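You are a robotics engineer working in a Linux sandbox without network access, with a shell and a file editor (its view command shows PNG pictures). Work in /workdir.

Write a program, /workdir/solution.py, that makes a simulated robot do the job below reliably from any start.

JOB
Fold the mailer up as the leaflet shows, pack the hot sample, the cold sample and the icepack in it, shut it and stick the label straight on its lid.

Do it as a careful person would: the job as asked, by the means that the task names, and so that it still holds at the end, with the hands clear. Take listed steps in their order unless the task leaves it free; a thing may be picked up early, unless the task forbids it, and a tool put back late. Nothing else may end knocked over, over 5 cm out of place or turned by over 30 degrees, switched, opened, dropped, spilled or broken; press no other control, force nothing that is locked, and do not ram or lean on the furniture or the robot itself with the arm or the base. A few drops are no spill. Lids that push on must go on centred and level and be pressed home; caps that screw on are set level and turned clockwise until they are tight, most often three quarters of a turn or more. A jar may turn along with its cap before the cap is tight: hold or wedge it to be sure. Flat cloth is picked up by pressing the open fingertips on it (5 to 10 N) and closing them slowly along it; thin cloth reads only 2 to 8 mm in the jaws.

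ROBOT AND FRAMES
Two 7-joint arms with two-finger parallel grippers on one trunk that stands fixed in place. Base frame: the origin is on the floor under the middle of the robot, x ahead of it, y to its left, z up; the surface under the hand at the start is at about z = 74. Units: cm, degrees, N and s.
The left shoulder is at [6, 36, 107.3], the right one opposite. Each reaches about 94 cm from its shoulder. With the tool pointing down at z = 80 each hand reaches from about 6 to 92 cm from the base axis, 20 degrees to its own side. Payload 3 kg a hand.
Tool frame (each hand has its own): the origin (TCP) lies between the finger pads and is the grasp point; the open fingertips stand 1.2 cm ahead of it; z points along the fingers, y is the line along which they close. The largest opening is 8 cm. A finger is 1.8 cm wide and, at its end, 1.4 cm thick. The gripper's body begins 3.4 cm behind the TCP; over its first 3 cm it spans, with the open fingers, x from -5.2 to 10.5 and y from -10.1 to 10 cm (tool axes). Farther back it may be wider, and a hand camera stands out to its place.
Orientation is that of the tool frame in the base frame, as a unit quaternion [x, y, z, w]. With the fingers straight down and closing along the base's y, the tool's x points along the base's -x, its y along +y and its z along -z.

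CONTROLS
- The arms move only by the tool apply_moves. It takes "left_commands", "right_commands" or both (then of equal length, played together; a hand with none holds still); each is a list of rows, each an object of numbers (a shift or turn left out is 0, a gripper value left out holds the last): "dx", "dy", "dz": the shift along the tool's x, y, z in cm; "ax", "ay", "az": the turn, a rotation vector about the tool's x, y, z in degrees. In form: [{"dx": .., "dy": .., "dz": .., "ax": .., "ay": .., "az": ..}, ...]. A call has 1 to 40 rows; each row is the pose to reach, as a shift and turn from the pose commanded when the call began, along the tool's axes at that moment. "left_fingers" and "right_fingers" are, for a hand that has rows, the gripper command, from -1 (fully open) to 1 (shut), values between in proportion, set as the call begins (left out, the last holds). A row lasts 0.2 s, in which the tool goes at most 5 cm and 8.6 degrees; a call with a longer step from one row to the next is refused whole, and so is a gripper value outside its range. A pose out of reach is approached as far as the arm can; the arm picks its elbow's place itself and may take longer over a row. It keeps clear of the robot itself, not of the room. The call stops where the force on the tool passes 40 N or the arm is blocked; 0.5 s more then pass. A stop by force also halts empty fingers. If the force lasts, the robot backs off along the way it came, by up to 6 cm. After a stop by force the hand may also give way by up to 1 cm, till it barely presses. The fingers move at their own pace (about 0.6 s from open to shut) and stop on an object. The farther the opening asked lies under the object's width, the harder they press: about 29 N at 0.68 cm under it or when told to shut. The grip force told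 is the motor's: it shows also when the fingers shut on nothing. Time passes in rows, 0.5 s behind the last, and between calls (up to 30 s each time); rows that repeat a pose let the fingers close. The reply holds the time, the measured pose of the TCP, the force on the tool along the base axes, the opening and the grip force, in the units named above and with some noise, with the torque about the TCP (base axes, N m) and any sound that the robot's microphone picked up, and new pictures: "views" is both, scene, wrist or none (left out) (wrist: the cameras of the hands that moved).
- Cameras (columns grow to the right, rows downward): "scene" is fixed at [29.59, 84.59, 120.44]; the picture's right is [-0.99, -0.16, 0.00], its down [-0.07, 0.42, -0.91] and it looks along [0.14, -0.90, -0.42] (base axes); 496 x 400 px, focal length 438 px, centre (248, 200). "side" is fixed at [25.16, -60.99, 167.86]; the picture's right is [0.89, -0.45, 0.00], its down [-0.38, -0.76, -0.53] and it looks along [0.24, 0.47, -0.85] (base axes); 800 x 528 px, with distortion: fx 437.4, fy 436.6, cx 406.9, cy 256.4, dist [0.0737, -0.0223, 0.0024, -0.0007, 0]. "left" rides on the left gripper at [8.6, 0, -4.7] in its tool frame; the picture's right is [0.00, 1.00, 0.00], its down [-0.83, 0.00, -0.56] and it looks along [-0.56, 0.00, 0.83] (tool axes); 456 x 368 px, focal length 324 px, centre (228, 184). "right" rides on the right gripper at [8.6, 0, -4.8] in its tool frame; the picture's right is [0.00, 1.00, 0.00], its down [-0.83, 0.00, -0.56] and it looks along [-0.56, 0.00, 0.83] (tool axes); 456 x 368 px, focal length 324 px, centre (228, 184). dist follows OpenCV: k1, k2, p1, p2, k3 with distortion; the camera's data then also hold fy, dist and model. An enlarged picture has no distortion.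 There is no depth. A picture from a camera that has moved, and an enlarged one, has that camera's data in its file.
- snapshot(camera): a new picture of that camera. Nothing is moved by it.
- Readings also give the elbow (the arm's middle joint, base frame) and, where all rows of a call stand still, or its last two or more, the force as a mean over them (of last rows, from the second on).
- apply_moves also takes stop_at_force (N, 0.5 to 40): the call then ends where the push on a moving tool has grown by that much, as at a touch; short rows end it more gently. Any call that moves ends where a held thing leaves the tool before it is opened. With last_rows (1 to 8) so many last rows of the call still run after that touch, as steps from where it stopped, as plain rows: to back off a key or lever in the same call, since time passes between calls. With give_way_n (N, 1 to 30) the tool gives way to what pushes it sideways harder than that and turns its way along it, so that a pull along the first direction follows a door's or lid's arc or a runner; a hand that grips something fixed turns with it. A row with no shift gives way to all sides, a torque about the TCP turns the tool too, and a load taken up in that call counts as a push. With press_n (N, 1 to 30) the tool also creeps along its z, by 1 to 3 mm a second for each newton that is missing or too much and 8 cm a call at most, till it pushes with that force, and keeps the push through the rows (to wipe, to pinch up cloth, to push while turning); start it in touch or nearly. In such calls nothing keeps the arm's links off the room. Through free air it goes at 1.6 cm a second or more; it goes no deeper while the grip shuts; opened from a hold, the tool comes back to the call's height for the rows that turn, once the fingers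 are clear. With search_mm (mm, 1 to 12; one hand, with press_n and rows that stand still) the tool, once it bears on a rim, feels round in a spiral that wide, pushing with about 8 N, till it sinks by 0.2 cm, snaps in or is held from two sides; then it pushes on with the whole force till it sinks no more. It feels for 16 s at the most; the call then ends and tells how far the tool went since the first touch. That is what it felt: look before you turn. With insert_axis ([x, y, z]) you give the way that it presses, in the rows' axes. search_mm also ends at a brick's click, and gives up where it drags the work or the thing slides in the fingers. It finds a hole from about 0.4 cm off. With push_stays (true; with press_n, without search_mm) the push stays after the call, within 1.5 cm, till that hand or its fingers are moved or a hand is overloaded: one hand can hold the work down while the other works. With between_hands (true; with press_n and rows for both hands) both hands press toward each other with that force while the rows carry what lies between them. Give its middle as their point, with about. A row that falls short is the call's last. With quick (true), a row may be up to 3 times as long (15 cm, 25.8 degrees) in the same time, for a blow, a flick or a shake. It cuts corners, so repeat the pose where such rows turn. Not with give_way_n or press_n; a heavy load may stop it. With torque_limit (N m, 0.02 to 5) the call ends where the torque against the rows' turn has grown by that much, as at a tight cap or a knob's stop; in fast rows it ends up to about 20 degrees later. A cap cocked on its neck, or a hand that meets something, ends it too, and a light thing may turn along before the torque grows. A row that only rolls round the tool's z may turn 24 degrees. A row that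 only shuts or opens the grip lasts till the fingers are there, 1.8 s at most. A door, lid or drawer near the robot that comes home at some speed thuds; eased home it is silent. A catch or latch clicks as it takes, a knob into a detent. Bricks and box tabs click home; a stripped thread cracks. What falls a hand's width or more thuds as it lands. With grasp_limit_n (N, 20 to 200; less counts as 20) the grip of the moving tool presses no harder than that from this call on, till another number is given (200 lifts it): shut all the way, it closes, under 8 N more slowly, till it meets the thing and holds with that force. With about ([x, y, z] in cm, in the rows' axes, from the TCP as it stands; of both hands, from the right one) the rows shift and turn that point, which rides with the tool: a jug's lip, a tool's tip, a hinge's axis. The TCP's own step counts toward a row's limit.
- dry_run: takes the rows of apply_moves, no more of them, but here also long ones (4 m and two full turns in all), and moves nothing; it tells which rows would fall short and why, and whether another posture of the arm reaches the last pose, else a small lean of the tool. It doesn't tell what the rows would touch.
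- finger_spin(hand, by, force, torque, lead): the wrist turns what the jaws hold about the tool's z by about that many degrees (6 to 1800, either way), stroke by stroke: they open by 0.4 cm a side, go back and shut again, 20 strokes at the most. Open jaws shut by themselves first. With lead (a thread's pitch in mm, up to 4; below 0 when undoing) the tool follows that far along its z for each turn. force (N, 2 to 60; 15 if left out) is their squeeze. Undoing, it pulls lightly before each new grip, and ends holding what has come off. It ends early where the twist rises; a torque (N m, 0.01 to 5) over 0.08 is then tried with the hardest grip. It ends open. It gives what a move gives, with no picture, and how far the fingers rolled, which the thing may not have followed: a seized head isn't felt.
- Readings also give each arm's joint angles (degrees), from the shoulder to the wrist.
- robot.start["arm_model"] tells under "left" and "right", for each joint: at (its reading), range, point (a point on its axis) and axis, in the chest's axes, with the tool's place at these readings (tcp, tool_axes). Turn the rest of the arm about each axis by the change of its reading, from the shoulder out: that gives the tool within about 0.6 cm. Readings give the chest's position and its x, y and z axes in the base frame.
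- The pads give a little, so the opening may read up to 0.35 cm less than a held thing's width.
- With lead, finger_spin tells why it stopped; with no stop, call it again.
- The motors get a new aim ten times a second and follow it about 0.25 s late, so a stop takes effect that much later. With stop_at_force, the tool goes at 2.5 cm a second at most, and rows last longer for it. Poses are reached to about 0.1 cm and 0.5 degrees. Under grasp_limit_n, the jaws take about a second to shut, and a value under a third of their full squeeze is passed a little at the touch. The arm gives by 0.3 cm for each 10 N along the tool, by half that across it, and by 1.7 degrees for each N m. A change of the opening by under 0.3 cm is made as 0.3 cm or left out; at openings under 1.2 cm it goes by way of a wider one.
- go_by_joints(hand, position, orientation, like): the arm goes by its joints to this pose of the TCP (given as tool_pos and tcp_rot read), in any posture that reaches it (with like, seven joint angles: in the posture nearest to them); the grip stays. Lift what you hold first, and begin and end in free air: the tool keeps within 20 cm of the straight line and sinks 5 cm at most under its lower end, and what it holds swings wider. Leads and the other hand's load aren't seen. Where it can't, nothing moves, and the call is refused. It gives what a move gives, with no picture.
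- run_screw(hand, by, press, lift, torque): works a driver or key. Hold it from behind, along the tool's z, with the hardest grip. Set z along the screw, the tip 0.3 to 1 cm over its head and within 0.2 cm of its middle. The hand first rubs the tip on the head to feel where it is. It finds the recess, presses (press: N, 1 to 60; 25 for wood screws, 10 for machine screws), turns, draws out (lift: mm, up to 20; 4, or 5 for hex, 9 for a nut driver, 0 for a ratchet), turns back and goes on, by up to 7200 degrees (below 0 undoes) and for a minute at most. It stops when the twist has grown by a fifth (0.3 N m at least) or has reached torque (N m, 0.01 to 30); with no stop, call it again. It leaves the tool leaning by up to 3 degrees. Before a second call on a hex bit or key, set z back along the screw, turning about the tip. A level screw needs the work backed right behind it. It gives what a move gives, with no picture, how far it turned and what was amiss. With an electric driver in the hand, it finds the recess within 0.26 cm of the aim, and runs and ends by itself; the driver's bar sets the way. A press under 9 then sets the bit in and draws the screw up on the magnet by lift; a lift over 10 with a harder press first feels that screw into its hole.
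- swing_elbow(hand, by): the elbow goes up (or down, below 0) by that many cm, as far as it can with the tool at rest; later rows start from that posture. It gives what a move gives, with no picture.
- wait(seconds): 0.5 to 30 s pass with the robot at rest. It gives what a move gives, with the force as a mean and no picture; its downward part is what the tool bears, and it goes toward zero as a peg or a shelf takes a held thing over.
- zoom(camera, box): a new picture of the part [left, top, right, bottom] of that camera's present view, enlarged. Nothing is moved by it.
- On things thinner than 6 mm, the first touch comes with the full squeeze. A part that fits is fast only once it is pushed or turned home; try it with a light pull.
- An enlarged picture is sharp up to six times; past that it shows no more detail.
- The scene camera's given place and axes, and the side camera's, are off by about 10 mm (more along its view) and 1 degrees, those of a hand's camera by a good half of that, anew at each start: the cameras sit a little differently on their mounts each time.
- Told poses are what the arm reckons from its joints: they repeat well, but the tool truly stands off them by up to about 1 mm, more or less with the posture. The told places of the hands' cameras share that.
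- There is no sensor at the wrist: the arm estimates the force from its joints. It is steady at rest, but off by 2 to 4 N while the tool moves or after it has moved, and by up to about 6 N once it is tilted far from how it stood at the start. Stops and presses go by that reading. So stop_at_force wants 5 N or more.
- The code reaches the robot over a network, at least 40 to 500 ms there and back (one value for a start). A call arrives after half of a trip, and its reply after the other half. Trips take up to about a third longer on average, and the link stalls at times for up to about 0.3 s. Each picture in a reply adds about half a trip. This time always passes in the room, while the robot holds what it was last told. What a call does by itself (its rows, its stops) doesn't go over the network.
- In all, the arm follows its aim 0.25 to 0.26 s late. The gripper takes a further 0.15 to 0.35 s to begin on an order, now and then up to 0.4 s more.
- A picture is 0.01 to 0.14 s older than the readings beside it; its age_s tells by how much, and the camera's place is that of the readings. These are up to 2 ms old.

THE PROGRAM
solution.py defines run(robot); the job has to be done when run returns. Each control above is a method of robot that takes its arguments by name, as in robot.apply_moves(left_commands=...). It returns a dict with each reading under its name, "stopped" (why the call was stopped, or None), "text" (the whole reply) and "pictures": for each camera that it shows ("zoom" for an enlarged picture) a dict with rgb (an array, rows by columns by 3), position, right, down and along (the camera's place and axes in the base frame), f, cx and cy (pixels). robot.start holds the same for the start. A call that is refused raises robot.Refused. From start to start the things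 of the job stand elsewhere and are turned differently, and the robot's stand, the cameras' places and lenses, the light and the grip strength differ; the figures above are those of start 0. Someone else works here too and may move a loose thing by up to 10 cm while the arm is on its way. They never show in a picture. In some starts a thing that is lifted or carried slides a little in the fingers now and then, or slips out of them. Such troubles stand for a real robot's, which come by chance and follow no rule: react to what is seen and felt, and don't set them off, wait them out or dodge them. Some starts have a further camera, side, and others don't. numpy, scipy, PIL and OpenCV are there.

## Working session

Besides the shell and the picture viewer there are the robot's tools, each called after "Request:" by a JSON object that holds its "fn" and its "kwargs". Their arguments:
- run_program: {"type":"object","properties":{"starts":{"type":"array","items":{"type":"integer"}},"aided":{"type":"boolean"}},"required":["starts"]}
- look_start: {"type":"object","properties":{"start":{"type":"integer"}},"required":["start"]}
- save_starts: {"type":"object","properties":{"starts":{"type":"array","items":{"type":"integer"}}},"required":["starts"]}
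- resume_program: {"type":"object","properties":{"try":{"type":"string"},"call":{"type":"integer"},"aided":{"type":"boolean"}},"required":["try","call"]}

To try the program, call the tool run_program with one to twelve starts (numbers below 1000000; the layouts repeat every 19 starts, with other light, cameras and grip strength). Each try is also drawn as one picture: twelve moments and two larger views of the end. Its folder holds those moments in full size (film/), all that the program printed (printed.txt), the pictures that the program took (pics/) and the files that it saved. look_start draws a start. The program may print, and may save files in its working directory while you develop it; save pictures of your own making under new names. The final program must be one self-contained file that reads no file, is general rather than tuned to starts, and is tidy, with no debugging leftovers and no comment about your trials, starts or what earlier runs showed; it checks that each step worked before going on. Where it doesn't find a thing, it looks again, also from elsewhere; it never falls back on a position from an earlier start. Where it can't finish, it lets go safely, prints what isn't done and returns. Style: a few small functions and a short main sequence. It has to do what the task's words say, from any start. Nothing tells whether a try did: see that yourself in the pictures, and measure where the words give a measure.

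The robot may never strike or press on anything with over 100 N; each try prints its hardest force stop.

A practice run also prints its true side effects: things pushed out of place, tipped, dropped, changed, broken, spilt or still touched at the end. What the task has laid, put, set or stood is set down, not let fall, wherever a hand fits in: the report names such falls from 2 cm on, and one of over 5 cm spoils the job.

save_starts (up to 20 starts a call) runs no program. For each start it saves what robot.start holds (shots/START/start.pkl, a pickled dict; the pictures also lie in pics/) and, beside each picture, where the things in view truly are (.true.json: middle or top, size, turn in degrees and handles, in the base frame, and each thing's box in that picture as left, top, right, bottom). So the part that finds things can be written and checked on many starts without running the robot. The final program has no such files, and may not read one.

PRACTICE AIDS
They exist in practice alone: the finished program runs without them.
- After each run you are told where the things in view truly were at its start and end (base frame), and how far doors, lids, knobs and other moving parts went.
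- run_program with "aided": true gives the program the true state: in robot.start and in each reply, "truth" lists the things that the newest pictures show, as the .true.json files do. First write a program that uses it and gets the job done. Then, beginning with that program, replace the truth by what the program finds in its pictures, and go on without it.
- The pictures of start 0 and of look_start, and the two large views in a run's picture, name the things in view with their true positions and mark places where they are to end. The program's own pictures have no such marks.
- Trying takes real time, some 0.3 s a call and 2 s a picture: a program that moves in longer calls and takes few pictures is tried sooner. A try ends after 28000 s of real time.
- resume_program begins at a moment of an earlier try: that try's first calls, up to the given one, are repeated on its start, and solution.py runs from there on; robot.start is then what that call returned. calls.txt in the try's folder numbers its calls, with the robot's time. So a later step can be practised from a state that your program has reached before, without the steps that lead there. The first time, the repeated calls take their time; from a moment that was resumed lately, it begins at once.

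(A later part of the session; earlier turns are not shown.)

Request:
{"fn": "run_program", "kwargs": {"starts": [1,3,4,5,8,10,11,13,14,15,17,18], "aided": true}}

```text
start 1: the program ran to its end; ended at 483 s after 279 calls; force stops 0; side effects: none; picture: runs/100_start1/film.png
truly, at the start (base frame, cm): mailer middle [55.2, 0.8, 74.1], turned -144.0 degrees; hot sample middle [47.3, 24.8, 75.2], turned -53.0 degrees; mailer inside top [55.5, 0.5, 74.3], turned -144.0 degrees; cold sample middle [53.1, 29.5, 75.2], turned -50.0 degrees; icepack middle [58.8, 34.3, 75.2], turned -47.0 degrees; label middle [56.6, -38.3, 81.5], turned -110.0 degrees; mailer tuck flap middle [70.7, -20.7, 74.1], turned to -0.0 degrees (shut 90.0, open 0.0); mailer lid middle [65.7, -13.7, 74.1], turned to -0.0 degrees (shut 90.0, open 0.0); mailer right lid wing middle [56.4, -20.5, 74.1], turned to 0.0 degrees (shut 90.0, open 0.0); label feeder middle [59.8, -39.4, 77.7], turned -110.0 degrees; mailer back wall middle [60.5, -6.5, 74.1], turned to -0.0 degrees (shut 90.0, open 0.0); mailer left lid wing middle [75.1, -7.1, 74.1], turned to 0.0 degrees (shut 90.0, open 0.0); mailer right back ear middle [50.2, -13.8, 74.1], turned to 0.0 degrees (shut 90.0, open 0.0); sample tray middle [53.1, 29.5, 74.4], turned -50.0 degrees; mailer left back ear middle [70.7, 1.0, 74.1], turned to 0.0 degrees (shut 90.0, open 0.0); mailer left front ear middle [60.2, 15.4, 74.1], turned to -0.0 degrees (shut 90.0, open 0.0)
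truly, at the end (base frame, cm): label middle [47.2, -4.2, 80.4], turned -90.0 degrees; mailer left wall top middle [46.8, 7.8, 80.5], turned to 81.1 degrees (shut 90.0, open 0.0); mailer right wall top middle [46.5, -12.2, 80.5], turned to 82.5 degrees (shut 90.0, open 0.0); mailer left outer wall middle [46.8, 8.2, 77.3], turned to 89.6 degrees (shut 90.0, open 0.0); mailer left lid wing middle [46.8, 6.6, 77.9], turned to 101.0 degrees (shut 90.0, open 0.0); mailer right outer wall middle [46.5, -12.5, 77.3], turned to 89.6 degrees (shut 90.0, open 0.0); mailer left inner wall middle [46.7, 7.5, 77.5], turned to 98.2 degrees (shut 90.0, open 0.0); mailer right lid wing middle [46.6, -10.8, 77.9], turned to 103.2 degrees (shut 90.0, open 0.0); mailer right inner wall middle [46.5, -11.8, 77.4], turned to 96.8 degrees (shut 90.0, open 0.0); sample tray middle [50.3, 31.2, 74.4], turned -63.0 degrees; mailer lid middle [46.7, -2.2, 80.2], turned to 91.5 degrees (shut 90.0, open 0.0); label feeder middle [59.8, -39.4, 77.7], turned -110.0 degrees; mailer front wall middle [40.7, -2.1, 77.3], turned to 89.3 degrees (shut 90.0, open 0.0); mailer tuck flap middle [41.0, -2.1, 77.2], turned to 88.1 degrees (shut 90.0, open 0.0); mailer back wall middle [52.5, -2.3, 77.3], turned to 90.8 degrees (shut 90.0, open 0.0)
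truly, parts that move: mailer tuck flap turns from 90 (shut) to 0 (open) degrees: -0 at the start, -0 to 118.8 on the way, 88.1 at the end; mailer lid turns from 90 (shut) to 0 (open) degrees: -0 at the start, -40.2 to 91.5 on the way, 91.5 at the end; mailer right lid wing turns from 90 (shut) to 0 (open) degrees: 0 at the start, -0.5 to 172 on the way, 103.2 at the end; mailer back wall turns from 90 (shut) to 0 (open) degrees: -0 at the start, -0 to 137.9 on the way, 90.8 at the end; mailer left lid wing turns from 90 (shut) to 0 (open) degrees: 0 at the start, -0.4 to 172 on the way, 101 at the end; mailer right back ear turns from 90 (shut) to 0 (open) degrees: 0 at the start, 0 to 159.7 on the way, 89.5 at the end; mailer left back ear turns from 90 (shut) to 0 (open) degrees: 0 at the start, -0.6 to 160.3 on the way, 89.5 at the end; mailer left front ear turns from 90 (shut) to 0 (open) degrees: -0 at the start, -0 to 168.7 on the way, 89.5 at the end

start 3: the program ran to its end; ended at 576 s after 280 calls; force stops 0; side effects: none; picture: runs/100_start3/film.png
truly, at the start (base frame, cm): mailer middle [50.0, 1.9, 74.1], turned -124.0 degrees; hot sample middle [54.6, 34.8, 75.2], turned 76.0 degrees; mailer inside top [50.3, 1.7, 74.3], turned -124.0 degrees; cold sample middle [47.2, 36.1, 75.2], turned 79.0 degrees; icepack middle [39.9, 37.5, 75.2], turned 82.0 degrees; label middle [58.4, -32.2, 81.5], turned -110.0 degrees; mailer right outer wall middle [42.5, -9.3, 74.1], turned to -0.0 degrees (shut 90.0, open 0.0); mailer right back ear middle [50.4, -13.5, 74.1], turned to 0.0 degrees (shut 90.0, open 0.0); mailer right wall top middle [40.6, -12.2, 74.1], turned to 0.0 degrees (shut 90.0, open 0.0); sample tray middle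 [47.2, 36.1, 74.4], turned 79.0 degrees; mailer back wall middle [57.5, -3.1, 74.1], turned to -0.0 degrees (shut 90.0, open 0.0); mailer right inner wall middle [38.7, -15.1, 74.1], turned to 0.0 degrees (shut 90.0, open 0.0); mailer right front ear middle [35.6, -3.6, 74.1], turned to -0.0 degrees (shut 90.0, open 0.0); mailer right lid wing middle [58.6, -17.6, 74.1], turned to 0.0 degrees (shut 90.0, open 0.0); mailer front wall middle [42.5, 6.9, 74.1], turned to 0.0 degrees (shut 90.0, open 0.0); mailer lid middle [64.9, -8.0, 74.1], turned to -0.0 degrees (shut 90.0, open 0.0)
truly, at the end (base frame, cm): label middle [46.3, -1.1, 80.4], turned -90.0 degrees; mailer left wall top middle [46.2, 11.0, 80.5], turned to 81.1 degrees (shut 90.0, open 0.0); mailer right wall top middle [46.3, -9.0, 80.5], turned to 82.3 degrees (shut 90.0, open 0.0); mailer left outer wall middle [46.2, 11.3, 77.3], turned to 89.6 degrees (shut 90.0, open 0.0); mailer left lid wing middle [46.3, 9.7, 77.9], turned to 101.9 degrees (shut 90.0, open 0.0); mailer left inner wall middle [46.2, 10.6, 77.5], turned to 98.2 degrees (shut 90.0, open 0.0); mailer right outer wall middle [46.3, -9.4, 77.3], turned to 89.6 degrees (shut 90.0, open 0.0); mailer right inner wall middle [46.3, -8.7, 77.4], turned to 97.0 degrees (shut 90.0, open 0.0); mailer right lid wing middle [46.4, -7.7, 77.9], turned to 103.2 degrees (shut 90.0, open 0.0); mailer lid middle [46.3, 1.0, 80.2], turned to 91.3 degrees (shut 90.0, open 0.0); sample tray middle [47.3, 36.1, 74.4], turned 80.0 degrees; label feeder middle [61.5, -33.3, 77.7], turned -110.0 degrees; mailer front wall middle [40.3, 0.9, 77.3], turned to 89.3 degrees (shut 90.0, open 0.0); mailer tuck flap middle [40.6, 0.9, 77.2], turned to 88.3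 degrees (shut 90.0, open 0.0); mailer back wall middle [52.1, 1.0, 77.3], turned to 91.0 degrees (shut 90.0, open 0.0)
truly, parts that move: mailer right outer wall turns from 90 (shut) to 0 (open) degrees: -0 at the start, -1.1 to 90.4 on the way, 89.6 at the end; mailer right back ear turns from 90 (shut) to 0 (open) degrees: 0 at the start, 0 to 154 on the way, 89.5 at the end; mailer right wall top turns from 90 (shut) to 0 (open) degrees: 0 at the start, 0 to 99.6 on the way, 82.3 at the end; mailer back wall turns from 90 (shut) to 0 (open) degrees: -0 at the start, -0 to 138.2 on the way, 91 at the end; mailer right inner wall turns from 90 (shut) to 0 (open) degrees: 0 at the start, 0 to 101.1 on the way, 97 at the end; mailer right front ear turns from 90 (shut) to 0 (open) degrees: -0 at the start, -0 to 157.6 on the way, 89.5 at the end; mailer right lid wing turns from 90 (shut) to 0 (open) degrees: 0 at the start, -1 to 172 on the way, 103.2 at the end; mailer front wall turns from 90 (shut) to 0 (open) degrees: 0 at the start, 0 to 92.3 on the way, 89.3 at the end

start 4: the program ran to its end; ended at 631 s after 298 calls; force stops 4, the hardest at 40 N; side effects: none; picture: runs/100_start4/film.png
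truly, at the start (base frame, cm): mailer middle [41.0, 8.3, 74.1], turned -61.0 degrees; hot sample middle [43.3, 41.9, 75.2], turned -109.0 degrees; mailer inside top [41.4, 8.5, 74.3], turned -61.0 degrees; cold sample middle [50.5, 39.8, 75.2], turned -106.0 degrees; icepack middle [57.7, 37.7, 75.2], turned -103.0 degrees; label middle [46.3, -32.1, 81.5], turned -100.0 degrees; mailer right wall top middle [49.2, -6.6, 74.1], turned to 0.0 degrees (shut 90.0, open 0.0); mailer right outer wall middle [47.5, -3.5, 74.1], turned to -0.0 degrees (shut 90.0, open 0.0); mailer right inner wall middle [50.8, -9.6, 74.1], turned to 0.0 degrees (shut 90.0, open 0.0); mailer right front ear middle [39.3, -7.0, 74.1], turned to -0.0 degrees (shut 90.0, open 0.0); mailer right back ear middle [54.9, 1.5, 74.1], turned to 0.0 degrees (shut 90.0, open 0.0); mailer front wall middle [33.1, 4.0, 74.1], turned to 0.0 degrees (shut 90.0, open 0.0); mailer back wall middle [49.0, 12.7, 74.1], turned to -0.0 degrees (shut 90.0, open 0.0); mailer right lid wing middle [62.4, 6.8, 74.1], turned to 0.0 degrees (shut 90.0, open 0.0); sample tray middle [50.5, 39.8, 74.4], turned -106.0 degrees; label feeder middle [49.5, -32.6, 77.7], turned -100.0 degrees
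truly, at the end (base frame, cm): label middle [47.2, -2.0, 80.4], turned -89.0 degrees; mailer left wall top middle [46.4, 10.2, 80.5], turned to 81.0 degrees (shut 90.0, open 0.0); mailer right wall top middle [46.6, -9.8, 80.5], turned to 81.4 degrees (shut 90.0, open 0.0); label feeder middle [49.5, -32.6, 77.7], turned -100.0 degrees; mailer left outer wall middle [46.4, 10.6, 77.3], turned to 89.6 degrees (shut 90.0, open 0.0); mailer left lid wing middle [46.5, 8.9, 77.9], turned to 102.3 degrees (shut 90.0, open 0.0); mailer left inner wall middle [46.4, 9.8, 77.5], turned to 98.2 degrees (shut 90.0, open 0.0); mailer right outer wall middle [46.6, -10.1, 77.3], turned to 89.6 degrees (shut 90.0, open 0.0); mailer right inner wall middle [46.5, -9.4, 77.5], turned to 97.9 degrees (shut 90.0, open 0.0); mailer right lid wing middle [46.6, -8.5, 77.9], turned to 103.2 degrees (shut 90.0, open 0.0); mailer lid middle [46.5, 0.2, 80.2], turned to 91.3 degrees (shut 90.0, open 0.0); sample tray middle [50.5, 39.8, 74.4], turned -106.0 degrees; mailer front wall middle [40.6, 0.2, 77.3], turned to 89.3 degrees (shut 90.0, open 0.0); mailer tuck flap middle [40.9, 0.2, 77.2], turned to 88.3 degrees (shut 90.0, open 0.0); mailer back wall middle [52.3, 0.2, 77.3], turned to 91.0 degrees (shut 90.0, open 0.0)
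truly, parts that move: mailer right wall top turns from 90 (shut) to 0 (open) degrees: 0 at the start, 0 to 99.6 on the way, 81.4 at the end; mailer right outer wall turns from 90 (shut) to 0 (open) degrees: -0 at the start, -1 to 90.4 on the way, 89.6 at the end; mailer right inner wall turns from 90 (shut) to 0 (open) degrees: 0 at the start, 0 to 110.3 on the way, 97.9 at the end; mailer right front ear turns from 90 (shut) to 0 (open) degrees: -0 at the start, -0 to 158.1 on the way, 89.5 at the end; mailer right back ear turns from 90 (shut) to 0 (open) degrees: 0 at the start, 0 to 156.1 on the way, 89.5 at the end; mailer front wall turns from 90 (shut) to 0 (open) degrees: 0 at the start, 0 to 92.3 on the way, 89.3 at the end; mailer back wall turns from 90 (shut) to 0 (open) degrees: -0 at the start, -0 to 138.4 on the way, 91 at the end; mailer right lid wing turns from 90 (shut) to 0 (open) degrees: 0 at the start, -1.5 to 172 on the way, 103.2 at the end
missed pack the icepack it slipped from the fingers

start 5: the program ran to its end; ended at 485 s after 272 calls; force stops 0; side effects: none; picture: runs/100_start5/film.png
truly, at the start (base frame, cm): mailer middle [48.7, -4.1, 74.1], turned -107.0 degrees; hot sample middle [54.5, 27.4, 75.2], turned 17.0 degrees; mailer inside top [49.1, -4.2, 74.3], turned -107.0 degrees; cold sample middle [52.0, 34.5, 75.2], turned 20.0 degrees; icepack middle [49.4, 41.6, 75.2], turned 23.0 degrees; label middle [58.7, -43.6, 81.5], turned -121.0 degrees; sample tray middle [52.0, 34.5, 74.4], turned 20.0 degrees; mailer back wall middle [57.4, -6.8, 74.1], turned to -0.0 degrees (shut 90.0, open 0.0); mailer lid middle [65.9, -9.4, 74.1], turned to -0.0 degrees (shut 90.0, open 0.0); mailer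 left inner wall middle [54.8, 15.4, 74.1], turned to 0.0 degrees (shut 90.0, open 0.0); mailer right back ear middle [53.5, -18.8, 74.1], turned to 0.0 degrees (shut 90.0, open 0.0); mailer right lid wing middle [62.5, -20.4, 74.1], turned to 0.0 degrees (shut 90.0, open 0.0); mailer left wall top middle [53.7, 12.1, 74.1], turned to 0.0 degrees (shut 90.0, open 0.0); mailer right outer wall middle [44.7, -17.0, 74.1], turned to -0.0 degrees (shut 90.0, open 0.0); mailer tuck flap middle [74.0, -11.9, 74.1], turned to -0.0 degrees (shut 90.0, open 0.0); mailer left back ear middle [61.0, 5.3, 74.1], turned to 0.0 degrees (shut 90.0, open 0.0)
truly, at the end (base frame, cm): label middle [47.2, -1.4, 80.4], turned -90.0 degrees; mailer left wall top middle [46.6, 10.7, 80.5], turned to 81.2 degrees (shut 90.0, open 0.0); mailer right wall top middle [46.6, -9.4, 80.5], turned to 81.2 degrees (shut 90.0, open 0.0); mailer left outer wall middle [46.6, 11.0, 77.3], turned to 89.6 degrees (shut 90.0, open 0.0); mailer right outer wall middle [46.6, -9.7, 77.3], turned to 89.6 degrees (shut 90.0, open 0.0); mailer left lid wing middle [46.7, 9.4, 77.9], turned to 100.8 degrees (shut 90.0, open 0.0); mailer left inner wall middle [46.6, 10.3, 77.5], turned to 98.1 degrees (shut 90.0, open 0.0); mailer right inner wall middle [46.6, -9.0, 77.5], turned to 98.1 degrees (shut 90.0, open 0.0); mailer right lid wing middle [46.7, -8.0, 77.9], turned to 103.1 degrees (shut 90.0, open 0.0); sample tray middle [51.9, 34.5, 74.4], turned 19.0 degrees; mailer lid middle [46.6, 0.6, 80.2], turned to 91.5 degrees (shut 90.0, open 0.0); mailer front wall middle [40.6, 0.6, 77.3], turned to 89.3 degrees (shut 90.0, open 0.0); mailer tuck flap middle [40.9, 0.6, 77.2], turned to 88.1 degrees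 (shut 90.0, open 0.0); mailer back wall middle [52.4, 0.6, 77.3], turned to 90.8 degrees (shut 90.0, open 0.0); label feeder middle [61.6, -45.3, 77.7], turned -121.0 degrees
truly, parts that move: mailer back wall turns from 90 (shut) to 0 (open) degrees: -0 at the start, -0 to 137.9 on the way, 90.8 at the end; mailer lid turns from 90 (shut) to 0 (open) degrees: -0 at the start, -40.1 to 91.5 on the way, 91.5 at the end; mailer left inner wall turns from 90 (shut) to 0 (open) degrees: 0 at the start, 0 to 109.3 on the way, 98.1 at the end; mailer right back ear turns from 90 (shut) to 0 (open) degrees: 0 at the start, 0 to 153.9 on the way, 89.5 at the end; mailer right lid wing turns from 90 (shut) to 0 (open) degrees: 0 at the start, 0 to 172 on the way, 103.1 at the end; mailer left wall top turns from 90 (shut) to 0 (open) degrees: 0 at the start, 0 to 99.4 on the way, 81.2 at the end; mailer right outer wall turns from 90 (shut) to 0 (open) degrees: -0 at the start, -1.2 to 90.4 on the way, 89.6 at the end; mailer tuck flap turns from 90 (shut) to 0 (open) degrees: -0 at the start, -0 to 118.7 on the way, 88.1 at the end

start 8: the program ran to its end; ended at 425 s after 244 calls; force stops 1, the hardest at 49 N; side effects: none; picture: runs/100_start8/film.png
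truly, at the start (base frame, cm): mailer middle [41.1, 2.6, 74.1], turned -116.0 degrees; hot sample middle [59.9, 36.3, 75.2], turned 69.0 degrees; mailer inside top [41.5, 2.4, 74.3], turned -116.0 degrees; cold sample middle [52.8, 38.7, 75.2], turned 72.0 degrees; icepack middle [45.7, 41.1, 75.2], turned 75.0 degrees; label middle [53.0, -35.6, 81.5], turned -83.0 degrees; mailer back wall middle [49.3, -1.3, 74.1], turned to -0.0 degrees (shut 90.0, open 0.0); mailer lid middle [57.3, -5.2, 74.1], turned to -0.0 degrees (shut 90.0, open 0.0); mailer right back ear middle [43.7, -12.6, 74.1], turned to 0.0 degrees (shut 90.0, open 0.0); mailer right lid wing middle [52.4, -15.6, 74.1], turned to 0.0 degrees (shut 90.0, open 0.0); mailer left inner wall middle [50.0, 21.0, 74.1], turned to 0.0 degrees (shut 90.0, open 0.0); mailer left front ear middle [38.6, 17.8, 74.1], turned to -0.0 degrees (shut 90.0, open 0.0); mailer right outer wall middle [35.3, -9.6, 74.1], turned to -0.0 degrees (shut 90.0, open 0.0); mailer left wall top middle [48.5, 17.9, 74.1], turned to 0.0 degrees (shut 90.0, open 0.0); sample tray middle [52.8, 38.7, 74.4], turned 72.0 degrees; mailer left back ear middle [54.7, 10.1, 74.1], turned to 0.0 degrees (shut 90.0, open 0.0)
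truly, at the end (base frame, cm): mailer middle [47.0, 1.1, 74.1], turned -91.0 degrees; hot sample middle [46.8, -4.6, 75.1], turned 179.0 degrees; mailer inside top [47.4, 1.1, 74.3], turned -91.0 degrees; cold sample middle [46.7, 0.5, 75.1], turned 178.0 degrees; icepack middle [46.6, 6.2, 75.1], turned -180.0 degrees; label middle [53.0, -35.6, 81.5], turned -83.0 degrees; label feeder middle [56.2, -35.2, 77.7], turned -83.0 degrees; mailer left lid wing middle [47.1, 9.8, 82.6], turned to 100.6 degrees (shut 90.0, open 0.0); mailer tuck flap middle [41.4, 1.2, 87.6], turned to 52.1 degrees (shut 90.0, open 0.0); mailer left wall top middle [47.2, 11.1, 80.5], turned to 80.5 degrees (shut 90.0, open 0.0); mailer right lid wing middle [46.7, -7.6, 82.6], turned to 103.1 degrees (shut 90.0, open 0.0); mailer right wall top middle [46.7, -8.9, 80.5], turned to 82.4 degrees (shut 90.0, open 0.0); mailer lid middle [48.5, 1.0, 84.3], turned to 46.8 degrees (shut 90.0, open 0.0); mailer left outer wall middle [47.2, 11.4, 77.3], turned to 89.6 degrees (shut 90.0, open 0.0); mailer right outer wall middle [46.7, -9.3, 77.3], turned to 89.6 degrees (shut 90.0, open 0.0); mailer right inner wall middle [46.7, -8.6, 77.4], turned to 96.9 degrees (shut 90.0, open 0.0)
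truly, parts that move: mailer back wall turns from 90 (shut) to 0 (open) degrees: -0 at the start, -0 to 138.1 on the way, 90.1 at the end; mailer lid turns from 90 (shut) to 0 (open) degrees: -0 at the start, -39.9 to 64 on the way, 46.8 at the end; mailer right back ear turns from 90 (shut) to 0 (open) degrees: 0 at the start, 0 to 154.7 on the way, 89.5 at the end; mailer right lid wing turns from 90 (shut) to 0 (open) degrees: 0 at the start, 0 to 172 on the way, 103.1 at the end; mailer left inner wall turns from 90 (shut) to 0 (open) degrees: 0 at the start, 0 to 113.8 on the way, 98.8 at the end; mailer left front ear turns from 90 (shut) to 0 (open) degrees: -0 at the start, -0 to 168.4 on the way, 89.9 at the end; mailer right outer wall turns from 90 (shut) to 0 (open) degrees: -0 at the start, -1 to 90.4 on the way, 89.6 at the end; mailer left wall top turns from 90 (shut) to 0 (open) degrees: 0 at the start, 0 to 99.3 on the way, 80.5 at the end
FAILED shut the lid Trouble('the lid is not down in the box')

start 10: the program ran to its end; ended at 115 s after 62 calls; force stops 2, the hardest at 45 N; side effects: none; picture: runs/100_start10/film.png
truly, at the start (base frame, cm): mailer middle [45.0, 6.6, 74.1], turned -126.0 degrees; hot sample middle [41.6, 49.1, 75.2], turned -145.0 degrees; mailer inside top [45.3, 6.4, 74.3], turned -126.0 degrees; cold sample middle [46.2, 43.2, 75.2], turned -142.0 degrees; icepack middle [50.9, 37.4, 75.2], turned -139.0 degrees; label middle [54.8, -34.1, 81.5], turned -98.0 degrees; mailer back wall middle [52.3, 1.3, 74.1], turned to -0.0 degrees (shut 90.0, open 0.0); mailer lid middle [59.5, -3.9, 74.1], turned to -0.0 degrees (shut 90.0, open 0.0); mailer right lid wing middle [52.8, -13.3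, 74.1], turned to 0.0 degrees (shut 90.0, open 0.0); mailer right back ear middle [44.8, -8.8, 74.1], turned to 0.0 degrees (shut 90.0, open 0.0); mailer tuck flap middle [66.4, -8.9, 74.1], turned to -0.0 degrees (shut 90.0, open 0.0); mailer right outer wall middle [37.1, -4.3, 74.1], turned to -0.0 degrees (shut 90.0, open 0.0); mailer left lid wing middle [66.4, 5.4, 74.1], turned to 0.0 degrees (shut 90.0, open 0.0); sample tray middle [46.2, 43.2, 74.4], turned -142.0 degrees; mailer left back ear middle [59.6, 11.6, 74.1], turned to 0.0 degrees (shut 90.0, open 0.0); mailer right wall top middle [35.0, -7.1, 74.1], turned to 0.0 degrees (shut 90.0, open 0.0)
truly, at the end (base frame, cm): mailer middle [43.4, -0.1, 74.1], turned -86.0 degrees; hot sample middle [41.6, 49.1, 75.2], turned -145.0 degrees; mailer inside top [43.8, 0.0, 74.3], turned -86.0 degrees; cold sample middle [46.2, 43.2, 75.2], turned -142.0 degrees; icepack middle [50.9, 37.4, 75.2], turned -139.0 degrees; label middle [54.8, -34.1, 81.5], turned -98.0 degrees; mailer left lid wing middle [54.2, 12.2, 84.9], turned to 0.1 degrees (shut 90.0, open 0.0); mailer right front ear middle [38.1, -11.0, 78.1], turned to 78.6 degrees (shut 90.0, open 0.0); mailer left back ear middle [49.9, 13.0, 76.8], turned to -0.2 degrees (shut 90.0, open 0.0); mailer front wall middle [35.4, -0.6, 76.4], turned to 46.7 degrees (shut 90.0, open 0.0); mailer left wall top middle [42.3, 16.9, 74.2], turned to -0.0 degrees (shut 90.0, open 0.0); mailer left outer wall middle [42.5, 13.4, 74.2], turned to 0.1 degrees (shut 90.0, open 0.0); mailer left inner wall middle [42.1, 20.3, 74.2], turned to -0.0 degrees (shut 90.0, open 0.0); mailer lid middle [54.9, 0.7, 84.8], turned to -0.2 degrees (shut 90.0, open 0.0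); mailer right back ear middle [49.2, -10.2, 78.0], turned to 78.0 degrees (shut 90.0, open 0.0); mailer right outer wall middle [44.3, -13.5, 74.2], turned to 0.0 degrees (shut 90.0, open 0.0)
truly, parts that move: mailer back wall turns from 90 (shut) to 0 (open) degrees: -0 at the start, -0 to 138.1 on the way, 59.7 at the end; mailer lid turns from 90 (shut) to 0 (open) degrees: -0 at the start, -0.2 to 4.8 on the way, -0.2 at the end; mailer right lid wing turns from 90 (shut) to 0 (open) degrees: 0 at the start, 0 to 0.5 on the way, -0 at the end; mailer right back ear turns from 90 (shut) to 0 (open) degrees: 0 at the start, 0 to 153.6 on the way, 78 at the end; mailer tuck flap turns from 90 (shut) to 0 (open) degrees: -0 at the start, -0 to 2.7 on the way, -0 at the end; mailer right outer wall turns from 90 (shut) to 0 (open) degrees: -0 at the start, -0 to 0.2 on the way, 0 at the end; mailer left lid wing turns from 90 (shut) to 0 (open) degrees: 0 at the start, 0 to 0.1 on the way, 0.1 at the end; mailer left back ear turns from 90 (shut) to 0 (open) degrees: 0 at the start, -0.4 to 0.7 on the way, -0.2 at the end
FAILED fold in the left ears Trouble('stopped in row 3 (left hand): the force on the tool passed its limit at 45 N (the readings are from after the stop); the commanded pose is no

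start 11: the program ran to its end; ended at 325 s after 188 calls; force stops 0; side effects: none; picture: runs/100_start11/film.png
truly, at the start (base frame, cm): mailer middle [52.8, -8.0, 74.1], turned -93.0 degrees; hot sample middle [55.3, 41.4, 75.2], turned -106.0 degrees; mailer inside top [53.2, -8.0, 74.3], turned -93.0 degrees; cold sample middle [62.6, 39.7, 75.2], turned -103.0 degrees; icepack middle [69.9, 38.0, 75.2], turned -100.0 degrees; label middle [60.4, -36.9, 81.5], turned -110.0 degrees; mailer left inner wall middle [53.7, 12.4, 74.1], turned to 0.0 degrees (shut 90.0, open 0.0); mailer left wall top middle [53.6, 8.9, 74.1], turned to 0.0 degrees (shut 90.0, open 0.0); mailer back wall middle [61.9, -8.4, 74.1], turned to -0.0 degrees (shut 90.0, open 0.0); mailer left front ear middle [44.5, 5.0, 74.1], turned to -0.0 degrees (shut 90.0, open 0.0); mailer right back ear middle [61.2, -21.0, 74.1], turned to 0.0 degrees (shut 90.0, open 0.0); mailer left outer wall middle [53.4, 5.5, 74.1], turned to -0.0 degrees (shut 90.0, open 0.0); mailer lid middle [70.7, -8.8, 74.1], turned to -0.0 degrees (shut 90.0, open 0.0); mailer right lid wing middle [70.3, -20.4, 74.1], turned to 0.0 degrees (shut 90.0, open 0.0); mailer right outer wall middle [52.2, -21.5, 74.1], turned to -0.0 degrees (shut 90.0, open 0.0); sample tray middle [62.6, 39.7, 74.4], turned -103.0 degrees
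truly, at the end (base frame, cm): mailer middle [47.7, -10.5, 74.1], turned -87.0 degrees; hot sample middle [48.4, -16.0, 75.1], turned 3.0 degrees; mailer inside top [48.1, -10.4, 74.3], turned -87.0 degrees; cold sample middle [62.6, 39.7, 75.2], turned -103.0 degrees; icepack middle [69.9, 38.0, 75.2], turned -100.0 degrees; label middle [60.4, -36.9, 81.5], turned -110.0 degrees; mailer tuck flap middle [55.3, -10.0, 93.2], turned to 65.8 degrees (shut 90.0, open 0.0); mailer left lid wing middle [54.8, 1.5, 86.0], turned to 0.2 degrees (shut 90.0, open 0.0); mailer right lid wing middle [56.2, -21.5, 86.0], turned to 0.1 degrees (shut 90.0, open 0.0); mailer right wall top middle [48.3, -20.5, 80.5], turned to 88.1 degrees (shut 90.0, open 0.0); mailer lid middle [55.5, -10.0, 85.9], turned to -18.3 degrees (shut 90.0, open 0.0); mailer left wall top middle [47.1, -0.5, 80.5], turned to 85.6 degrees (shut 90.0, open 0.0); mailer right outer wall middle [48.3, -20.8, 77.3], turned to 89.6 degrees (shut 90.0, open 0.0); mailer right inner wall middle [48.3, -20.1, 77.4], turned to 91.2 degrees (shut 90.0, open 0.0); mailer left back ear middle [50.4, -0.3, 77.2], turned to 89.5 degrees (shut 90.0, open 0.0); mailer left outer wall middle [47.1, -0.1, 77.3], turned to 89.6 degrees (shut 90.0, open 0.0)
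truly, parts that move: mailer left inner wall turns from 90 (shut) to 0 (open) degrees: 0 at the start, 0 to 103.9 on the way, 93.7 at the end; mailer left wall top turns from 90 (shut) to 0 (open) degrees: 0 at the start, 0 to 99.2 on the way, 85.6 at the end; mailer back wall turns from 90 (shut) to 0 (open) degrees: -0 at the start, -0 to 138.1 on the way, 89.5 at the end; mailer left front ear turns from 90 (shut) to 0 (open) degrees: -0 at the start, -0 to 167.8 on the way, 89.5 at the end; mailer right back ear turns from 90 (shut) to 0 (open) degrees: 0 at the start, 0 to 154.1 on the way, 89.5 at the end; mailer left outer wall turns from 90 (shut) to 0 (open) degrees: -0 at the start, -3.3 to 90.4 on the way, 89.6 at the end; mailer lid turns from 90 (shut) to 0 (open) degrees: -0 at the start, -40.5 to 4.3 on the way, -18.3 at the end; mailer right lid wing turns from 90 (shut) to 0 (open) degrees: 0 at the start, 0 to 0.1 on the way, 0.1 at the end
missed pack the hot sample it slipped from the fingers
missed pack the hot sample the hot sample has been moved
missed pack the hot sample the hot sample has been moved
FAILED pack the hot sample Trouble('the hot sample was not found')

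start 13: the program ran to its end; ended at 473 s after 274 calls; force stops 1, the hardest at 40 N; side effects: none; picture: runs/100_start13/film.png
truly, at the start (base frame, cm): mailer middle [52.7, -5.1, 74.1], turned -69.0 degrees; hot sample middle [59.3, 24.1, 75.2], turned 35.0 degrees; mailer inside top [53.1, -5.0, 74.3], turned -69.0 degrees; cold sample middle [54.7, 30.0, 75.2], turned 38.0 degrees; icepack middle [50.1, 35.9, 75.2], turned 41.0 degrees; label middle [62.8, -41.4, 81.5], turned -98.0 degrees; mailer right front ear middle [48.9, -20.1, 74.1], turned to -0.0 degrees (shut 90.0, open 0.0); mailer right outer wall middle [57.5, -17.8, 74.1], turned to -0.0 degrees (shut 90.0, open 0.0); mailer front wall middle [44.3, -8.4, 74.1], turned to 0.0 degrees (shut 90.0, open 0.0); mailer right wall top middle [58.7, -21.0, 74.1], turned to 0.0 degrees (shut 90.0, open 0.0); mailer right inner wall middle [60.0, -24.2, 74.1], turned to 0.0 degrees (shut 90.0, open 0.0); mailer right back ear middle [65.5, -13.8, 74.1], turned to 0.0 degrees (shut 90.0, open 0.0); mailer back wall middle [61.2, -1.9, 74.1], turned to -0.0 degrees (shut 90.0, open 0.0); sample tray middle [54.7, 30.0, 74.4], turned 38.0 degrees; mailer left front ear middle [39.9, 3.5, 74.1], turned to -0.0 degrees (shut 90.0, open 0.0); mailer left outer wall middle [47.9, 7.5, 74.1], turned to -0.0 degrees (shut 90.0, open 0.0)
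truly, at the end (base frame, cm): label middle [47.0, -4.1, 80.4], turned -90.0 degrees; mailer left wall top middle [46.7, 8.0, 80.5], turned to 82.6 degrees (shut 90.0, open 0.0); mailer right wall top middle [46.4, -12.0, 80.5], turned to 82.4 degrees (shut 90.0, open 0.0); mailer left outer wall middle [46.7, 8.4, 77.3], turned to 89.6 degrees (shut 90.0, open 0.0); mailer right outer wall middle [46.4, -12.3, 77.3], turned to 89.6 degrees (shut 90.0, open 0.0); mailer left lid wing middle [46.7, 6.7, 77.9], turned to 101.5 degrees (shut 90.0, open 0.0); mailer left inner wall middle [46.7, 7.6, 77.4], turned to 96.7 degrees (shut 90.0, open 0.0); mailer right lid wing middle [46.5, -10.7, 77.9], turned to 103.2 degrees (shut 90.0, open 0.0); mailer right inner wall middle [46.4, -11.6, 77.4], turned to 96.9 degrees (shut 90.0, open 0.0); mailer lid middle [46.6, -2.0, 80.2], turned to 91.3 degrees (shut 90.0, open 0.0); sample tray middle [54.7, 30.2, 74.4], turned 38.0 degrees; mailer front wall middle [40.6, -1.9, 77.3], turned to 89.3 degrees (shut 90.0, open 0.0); mailer tuck flap middle [40.9, -1.9, 77.2], turned to 88.2 degrees (shut 90.0, open 0.0); mailer back wall middle [52.4, -2.1, 77.3], turned to 91.0 degrees (shut 90.0, open 0.0); label feeder middle [66.1, -41.8, 77.7], turned -98.0 degrees
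truly, parts that move: mailer right front ear turns from 90 (shut) to 0 (open) degrees: -0 at the start, -0 to 159.6 on the way, 89.5 at the end; mailer right outer wall turns from 90 (shut) to 0 (open) degrees: -0 at the start, -1.1 to 90.4 on the way, 89.6 at the end; mailer front wall turns from 90 (shut) to 0 (open) degrees: 0 at the start, 0 to 92.3 on the way, 89.3 at the end; mailer right wall top turns from 90 (shut) to 0 (open) degrees: 0 at the start, 0 to 99.6 on the way, 82.4 at the end; mailer right inner wall turns from 90 (shut) to 0 (open) degrees: 0 at the start, 0 to 107.4 on the way, 96.9 at the end; mailer right back ear turns from 90 (shut) to 0 (open) degrees: 0 at the start, 0 to 153.9 on the way, 89.5 at the end; mailer back wall turns from 90 (shut) to 0 (open) degrees: -0 at the start, -0 to 138.2 on the way, 91 at the end; mailer left front ear turns from 90 (shut) to 0 (open) degrees: -0 at the start, -0 to 167.1 on the way, 89.5 at the end

start 14: the program ran to its end; ended at 547 s after 271 calls; force stops 0; side effects: none; picture: runs/100_start14/film.png
truly, at the start (base frame, cm): mailer middle [40.0, -7.4, 74.1], turned -104.0 degrees; hot sample middle [43.0, 31.6, 75.2], turned -134.0 degrees; mailer inside top [40.4, -7.5, 74.3], turned -104.0 degrees; cold sample middle [48.6, 26.7, 75.2], turned -131.0 degrees; icepack middle [54.3, 21.7, 75.2], turned -128.0 degrees; label middle [53.4, -43.9, 81.5], turned -106.0 degrees; sample tray middle [48.6, 26.7, 74.4], turned -131.0 degrees; mailer left inner wall middle [45.1, 12.3, 74.1], turned to 0.0 degrees (shut 90.0, open 0.0); mailer right lid wing middle [54.5, -23.1, 74.1], turned to 0.0 degrees (shut 90.0, open 0.0); mailer right back ear middle [45.5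, -21.9, 74.1], turned to 0.0 degrees (shut 90.0, open 0.0); mailer left wall top middle [44.2, 9.0, 74.1], turned to 0.0 degrees (shut 90.0, open 0.0); mailer lid middle [57.4, -11.9, 74.1], turned to -0.0 degrees (shut 90.0, open 0.0); mailer back wall middle [48.8, -9.7, 74.1], turned to -0.0 degrees (shut 90.0, open 0.0); mailer tuck flap middle [65.6, -14.1, 74.1], turned to -0.0 degrees (shut 90.0, open 0.0); mailer left outer wall middle [43.3, 5.6, 74.1], turned to -0.0 degrees (shut 90.0, open 0.0); mailer right outer wall middle [36.6, -20.5, 74.1], turned to -0.0 degrees (shut 90.0, open 0.0)
truly, at the end (base frame, cm): mailer middle [47.2, -4.7, 74.1], turned -90.0 degrees; label middle [47.1, -6.6, 80.4], turned -89.0 degrees; mailer left wall top middle [47.1, 5.4, 80.5], turned to 81.6 degrees (shut 90.0, open 0.0); mailer right wall top middle [47.3, -14.7, 80.5], turned to 82.5 degrees (shut 90.0, open 0.0); mailer left outer wall middle [47.1, 5.7, 77.3], turned to 89.6 degrees (shut 90.0, open 0.0); mailer left lid wing middle [47.2, 4.1, 77.9], turned to 102.0 degrees (shut 90.0, open 0.0); mailer right outer wall middle [47.3, -15.0, 77.3], turned to 89.6 degrees (shut 90.0, open 0.0); mailer left inner wall middle [47.1, 5.0, 77.4], turned to 97.7 degrees (shut 90.0, open 0.0); mailer right lid wing middle [47.3, -13.3, 77.9], turned to 103.2 degrees (shut 90.0, open 0.0); mailer right inner wall middle [47.3, -14.3, 77.4], turned to 96.8 degrees (shut 90.0, open 0.0); sample tray middle [48.6, 26.7, 74.4], turned -131.0 degrees; mailer lid middle [47.2, -4.7, 80.2], turned to 91.2 degrees (shut 90.0, open 0.0); label feeder middle [56.6, -44.8, 77.7], turned -106.0 degrees; mailer front wall middle [41.2, -4.7, 77.3], turned to 89.2 degrees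 (shut 90.0, open 0.0); mailer tuck flap middle [41.6, -4.7, 77.2], turned to 88.4 degrees (shut 90.0, open 0.0); mailer back wall middle [53.0, -4.6, 77.3], turned to 91.1 degrees (shut 90.0, open 0.0)
truly, parts that move: mailer left inner wall turns from 90 (shut) to 0 (open) degrees: 0 at the start, 0 to 110 on the way, 97.7 at the end; mailer right lid wing turns from 90 (shut) to 0 (open) degrees: 0 at the start, -0.4 to 172 on the way, 103.2 at the end; mailer right back ear turns from 90 (shut) to 0 (open) degrees: 0 at the start, 0 to 153.4 on the way, 89.5 at the end; mailer left wall top turns from 90 (shut) to 0 (open) degrees: 0 at the start, 0 to 99.2 on the way, 81.6 at the end; mailer lid turns from 90 (shut) to 0 (open) degrees: -0 at the start, -39.4 to 91.4 on the way, 91.2 at the end; mailer back wall turns from 90 (shut) to 0 (open) degrees: -0 at the start, -0 to 138.2 on the way, 91.1 at the end; mailer tuck flap turns from 90 (shut) to 0 (open) degrees: -0 at the start, -0.3 to 118.4 on the way, 88.4 at the end; mailer left outer wall turns from 90 (shut) to 0 (open) degrees: -0 at the start, -3.2 to 90.4 on the way, 89.6 at the end

start 15: the program ran to its end; ended at 474 s after 285 calls; force stops 1, the hardest at 40 N; side effects: none; picture: runs/100_start15/film.png
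truly, at the start (base frame, cm): mailer middle [43.7, 0.5, 74.1], turned -111.0 degrees; hot sample middle [45.9, 49.1, 75.2], turned -140.0 degrees; mailer inside top [44.1, 0.3, 74.3], turned -111.0 degrees; cold sample middle [51.0, 43.6, 75.2], turned -137.0 degrees; icepack middle [56.2, 38.2, 75.2], turned -134.0 degrees; label middle [54.4, -31.8, 81.5], turned -115.0 degrees; sample tray middle [51.0, 43.6, 74.4], turned -137.0 degrees; mailer lid middle [60.4, -6.0, 74.1], turned to -0.0 degrees (shut 90.0, open 0.0); mailer tuck flap middle [68.4, -9.0, 74.1], turned to -0.0 degrees (shut 90.0, open 0.0); sample box leaflet middle [87.0, 4.5, 87.3], turned -86.0 degrees; mailer left lid wing middle [64.6, 4.8, 74.1], turned to 0.0 degrees (shut 90.0, open 0.0); mailer back wall middle [52.1, -2.8, 74.1], turned to -0.0 degrees (shut 90.0, open 0.0); mailer right lid wing middle [56.4, -16.7, 74.1], turned to 0.0 degrees (shut 90.0, open 0.0); mailer left back ear middle [56.5, 9.1, 74.1], turned to 0.0 degrees (shut 90.0, open 0.0); mailer right back ear middle [47.5, -14.5, 74.1], turned to 0.0 degrees (shut 90.0, open 0.0); mailer left inner wall middle [51.0, 19.5, 74.1], turned to 0.0 degrees (shut 90.0, open 0.0)
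truly, at the end (base frame, cm): label middle [47.1, -1.6, 80.5], turned -92.0 degrees; mailer left wall top middle [47.2, 10.6, 80.5], turned to 82.5 degrees (shut 90.0, open 0.0); mailer right wall top middle [46.3, -9.4, 80.5], turned to 83.4 degrees (shut 90.0, open 0.0); mailer left outer wall middle [47.2, 10.9, 77.3], turned to 89.6 degrees (shut 90.0, open 0.0); mailer left lid wing middle [47.2, 9.3, 77.9], turned to 100.3 degrees (shut 90.0, open 0.0); mailer right outer wall middle [46.3, -9.8, 77.3], turned to 89.6 degrees (shut 90.0, open 0.0); mailer left inner wall middle [47.1, 10.2, 77.4], turned to 96.8 degrees (shut 90.0, open 0.0); mailer right lid wing middle [46.5, -8.1, 77.9], turned to 103.2 degrees (shut 90.0, open 0.0); mailer right inner wall middle [46.4, -9.1, 77.4], turned to 95.9 degrees (shut 90.0, open 0.0); label feeder middle [57.4, -33.2, 77.7], turned -115.0 degrees; mailer lid middle [46.8, 0.6, 80.2], turned to 91.3 degrees (shut 90.0, open 0.0); mailer front wall middle [40.8, 0.8, 77.3], turned to 89.3 degrees (shut 90.0, open 0.0); mailer tuck flap middle [41.1, 0.8, 77.2], turned to 88.3 degrees (shut 90.0, open 0.0); mailer back wall middle [52.6, 0.3, 77.3], turned to 91.0 degrees (shut 90.0, open 0.0); sample tray middle [51.0, 43.6, 74.4], turned -137.0 degrees
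truly, parts that move: mailer lid turns from 90 (shut) to 0 (open) degrees: -0 at the start, -40.1 to 91.5 on the way, 91.3 at the end; mailer tuck flap turns from 90 (shut) to 0 (open) degrees: -0 at the start, -0.8 to 118.2 on the way, 88.3 at the end; mailer left lid wing turns from 90 (shut) to 0 (open) degrees: 0 at the start, -0.3 to 172 on the way, 100.3 at the end; mailer back wall turns from 90 (shut) to 0 (open) degrees: -0 at the start, -0 to 138 on the way, 91 at the end; mailer right lid wing turns from 90 (shut) to 0 (open) degrees: 0 at the start, -0.3 to 172 on the way, 103.2 at the end; mailer left back ear turns from 90 (shut) to 0 (open) degrees: 0 at the start, -0.2 to 159.8 on the way, 89.5 at the end; mailer right back ear turns from 90 (shut) to 0 (open) degrees: 0 at the start, 0 to 153.4 on the way, 89.5 at the end; mailer left inner wall turns from 90 (shut) to 0 (open) degrees: 0 at the start, 0 to 109.7 on the way, 96.8 at the end
missed pack the cold sample the fingers did not get hold of the cold sample

start 17: the program ran to its end; ended at 494 s after 275 calls; force stops 1, the hardest at 40 N; side effects: none; picture: runs/100_start17/film.png
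truly, at the start (base frame, cm): mailer middle [47.1, -7.4, 74.1], turned -76.0 degrees; hot sample middle [48.4, 36.2, 75.2], turned -140.0 degrees; mailer inside top [47.5, -7.3, 74.3], turned -76.0 degrees; cold sample middle [53.5, 30.7, 75.2], turned -137.0 degrees; icepack middle [58.6, 25.2, 75.2], turned -134.0 degrees; label middle [53.2, -39.8, 81.5], turned -81.0 degrees; sample tray middle [53.5, 30.7, 74.4], turned -137.0 degrees; mailer right back ear middle [58.8, -17.5, 74.1], turned to 0.0 degrees (shut 90.0, open 0.0); mailer left inner wall middle [42.2, 12.4, 74.1], turned to 0.0 degrees (shut 90.0, open 0.0); mailer right lid wing middle [67.3, -14.3, 74.1], turned to 0.0 degrees (shut 90.0, open 0.0); mailer right wall top middle [51.2, -23.9, 74.1], turned to 0.0 degrees (shut 90.0, open 0.0); mailer right inner wall middle [52.0, -27.2, 74.1], turned to 0.0 degrees (shut 90.0, open 0.0); mailer left wall top middle [43.0, 9.1, 74.1], turned to 0.0 degrees (shut 90.0, open 0.0); mailer right outer wall middle [50.3, -20.5, 74.1], turned to -0.0 degrees (shut 90.0, open 0.0); label feeder middle [56.4, -39.3, 77.7], turned -81.0 degrees; mailer left back ear middle [52.7, 7.0, 74.1], turned to 0.0 degrees (shut 90.0, open 0.0)
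truly, at the end (base frame, cm): label middle [46.7, -3.2, 80.4], turned -89.0 degrees; mailer right wall top middle [46.9, -11.5, 80.4], turned to 90.6 degrees (shut 90.0, open 0.0); mailer left wall top middle [46.6, 8.6, 80.5], turned to 89.3 degrees (shut 90.0, open 0.0); mailer right outer wall middle [46.9, -11.8, 77.3], turned to 89.6 degrees (shut 90.0, open 0.0); mailer right lid wing middle [47.0, -10.1, 77.9], turned to 103.1 degrees (shut 90.0, open 0.0); mailer left outer wall middle [46.6, 8.9, 77.3], turned to 89.6 degrees (shut 90.0, open 0.0); mailer right inner wall middle [46.9, -11.1, 77.3], turned to 88.8 degrees (shut 90.0, open 0.0); mailer left lid wing middle [46.7, 7.3, 77.9], turned to 100.8 degrees (shut 90.0, open 0.0); mailer left inner wall middle [46.6, 8.2, 77.4], turned to 90.1 degrees (shut 90.0, open 0.0); sample tray middle [53.5, 30.7, 74.4], turned -137.0 degrees; mailer lid middle [46.8, -1.4, 80.2], turned to 91.3 degrees (shut 90.0, open 0.0); label feeder middle [56.4, -39.3, 77.7], turned -81.0 degrees; mailer front wall middle [40.8, -1.5, 77.3], turned to 89.3 degrees (shut 90.0, open 0.0); mailer tuck flap middle [41.1, -1.5, 77.2], turned to 88.3 degrees (shut 90.0, open 0.0); mailer back wall middle [52.6, -1.3, 77.3], turned to 91.0 degrees (shut 90.0, open 0.0)
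truly, parts that move: mailer right back ear turns from 90 (shut) to 0 (open) degrees: 0 at the start, 0 to 155 on the way, 89.5 at the end; mailer left inner wall turns from 90 (shut) to 0 (open) degrees: 0 at the start, 0 to 107.2 on the way, 90.1 at the end; mailer right lid wing turns from 90 (shut) to 0 (open) degrees: 0 at the start, -0.2 to 172 on the way, 103.1 at the end; mailer right wall top turns from 90 (shut) to 0 (open) degrees: 0 at the start, 0 to 99.6 on the way, 90.6 at the end; mailer right inner wall turns from 90 (shut) to 0 (open) degrees: 0 at the start, 0 to 105.4 on the way, 88.8 at the end; mailer left wall top turns from 90 (shut) to 0 (open) degrees: 0 at the start, 0 to 99.4 on the way, 89.3 at the end; mailer right outer wall turns from 90 (shut) to 0 (open) degrees: -0 at the start, -0.5 to 90.4 on the way, 89.6 at the end; mailer left back ear turns from 90 (shut) to 0 (open) degrees: 0 at the start, -0.4 to 158.2 on the way, 89.5 at the end

start 18: the program ran to its end; ended at 501 s after 272 calls; force stops 0; side effects: none; picture: runs/100_start18/film.png
truly, at the start (base frame, cm): mailer middle [53.5, -0.5, 74.1], turned -52.0 degrees; hot sample middle [67.1, 30.3, 75.2], turned 14.0 degrees; mailer inside top [53.8, -0.3, 74.3], turned -52.0 degrees; cold sample middle [64.9, 37.5, 75.2], turned 17.0 degrees; icepack middle [62.8, 44.7, 75.2], turned 20.0 degrees; label middle [63.4, -36.2, 81.5], turned -113.0 degrees; mailer right front ear middle [54.1, -16.0, 74.1], turned to -0.0 degrees (shut 90.0, open 0.0); mailer right outer wall middle [61.7, -11.2, 74.1], turned to -0.0 degrees (shut 90.0, open 0.0); mailer right wall top middle [63.8, -14.0, 74.1], turned to 0.0 degrees (shut 90.0, open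 0.0); mailer front wall middle [46.3, -6.1, 74.1], turned to 0.0 degrees (shut 90.0, open 0.0); mailer right inner wall middle [65.9, -16.7, 74.1], turned to 0.0 degrees (shut 90.0, open 0.0); mailer right back ear middle [68.2, -5.1, 74.1], turned to 0.0 degrees (shut 90.0, open 0.0); mailer back wall middle [60.7, 5.0, 74.1], turned to -0.0 degrees (shut 90.0, open 0.0); mailer left inner wall middle [41.0, 15.6, 74.1], turned to 0.0 degrees (shut 90.0, open 0.0); mailer left back ear middle [52.8, 14.9, 74.1], turned to 0.0 degrees (shut 90.0, open 0.0); mailer left lid wing middle [60.7, 19.6, 74.1], turned to 0.0 degrees (shut 90.0, open 0.0)
truly, at the end (base frame, cm): label middle [47.1, -1.6, 80.5], turned -90.0 degrees; mailer left wall top middle [46.2, 10.4, 80.5], turned to 87.9 degrees (shut 90.0, open 0.0); mailer right wall top middle [45.6, -9.6, 80.4], turned to 91.1 degrees (shut 90.0, open 0.0); mailer left outer wall middle [46.2, 10.8, 77.3], turned to 89.6 degrees (shut 90.0, open 0.0); mailer left lid wing middle [46.3, 9.2, 77.9], turned to 101.2 degrees (shut 90.0, open 0.0); mailer left inner wall middle [46.2, 10.1, 77.4], turned to 91.4 degrees (shut 90.0, open 0.0); mailer right outer wall middle [45.6, -9.9, 77.3], turned to 89.6 degrees (shut 90.0, open 0.0); mailer right lid wing middle [45.7, -8.2, 77.9], turned to 103.0 degrees (shut 90.0, open 0.0); mailer right inner wall middle [45.6, -9.2, 77.3], turned to 88.2 degrees (shut 90.0, open 0.0); mailer lid middle [46.0, 0.4, 80.2], turned to 91.3 degrees (shut 90.0, open 0.0); mailer front wall middle [40.0, 0.6, 77.3], turned to 89.3 degrees (shut 90.0, open 0.0); mailer tuck flap middle [40.3, 0.6, 77.2], turned to 88.2 degrees (shut 90.0, open 0.0); mailer back wall middle [51.8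, 0.2, 77.3], turned to 91.0 degrees (shut 90.0, open 0.0); label feeder middle [66.5, -37.4, 77.7], turned -113.0 degrees; sample tray middle [64.9, 37.5, 74.4], turned 17.0 degrees
truly, parts that move: mailer right front ear turns from 90 (shut) to 0 (open) degrees: -0 at the start, -0 to 158.2 on the way, 89.5 at the end; mailer right outer wall turns from 90 (shut) to 0 (open) degrees: -0 at the start, -0.8 to 90.4 on the way, 89.6 at the end; mailer right wall top turns from 90 (shut) to 0 (open) degrees: 0 at the start, 0 to 99.3 on the way, 91.1 at the end; mailer front wall turns from 90 (shut) to 0 (open) degrees: 0 at the start, 0 to 92.3 on the way, 89.3 at the end; mailer right inner wall turns from 90 (shut) to 0 (open) degrees: 0 at the start, 0 to 104.9 on the way, 88.2 at the end; mailer right back ear turns from 90 (shut) to 0 (open) degrees: 0 at the start, 0 to 156.3 on the way, 89.5 at the end; mailer back wall turns from 90 (shut) to 0 (open) degrees: -0 at the start, -0 to 138.1 on the way, 91 at the end; mailer left inner wall turns from 90 (shut) to 0 (open) degrees: 0 at the start, 0 to 109.9 on the way, 91.4 at the end
```

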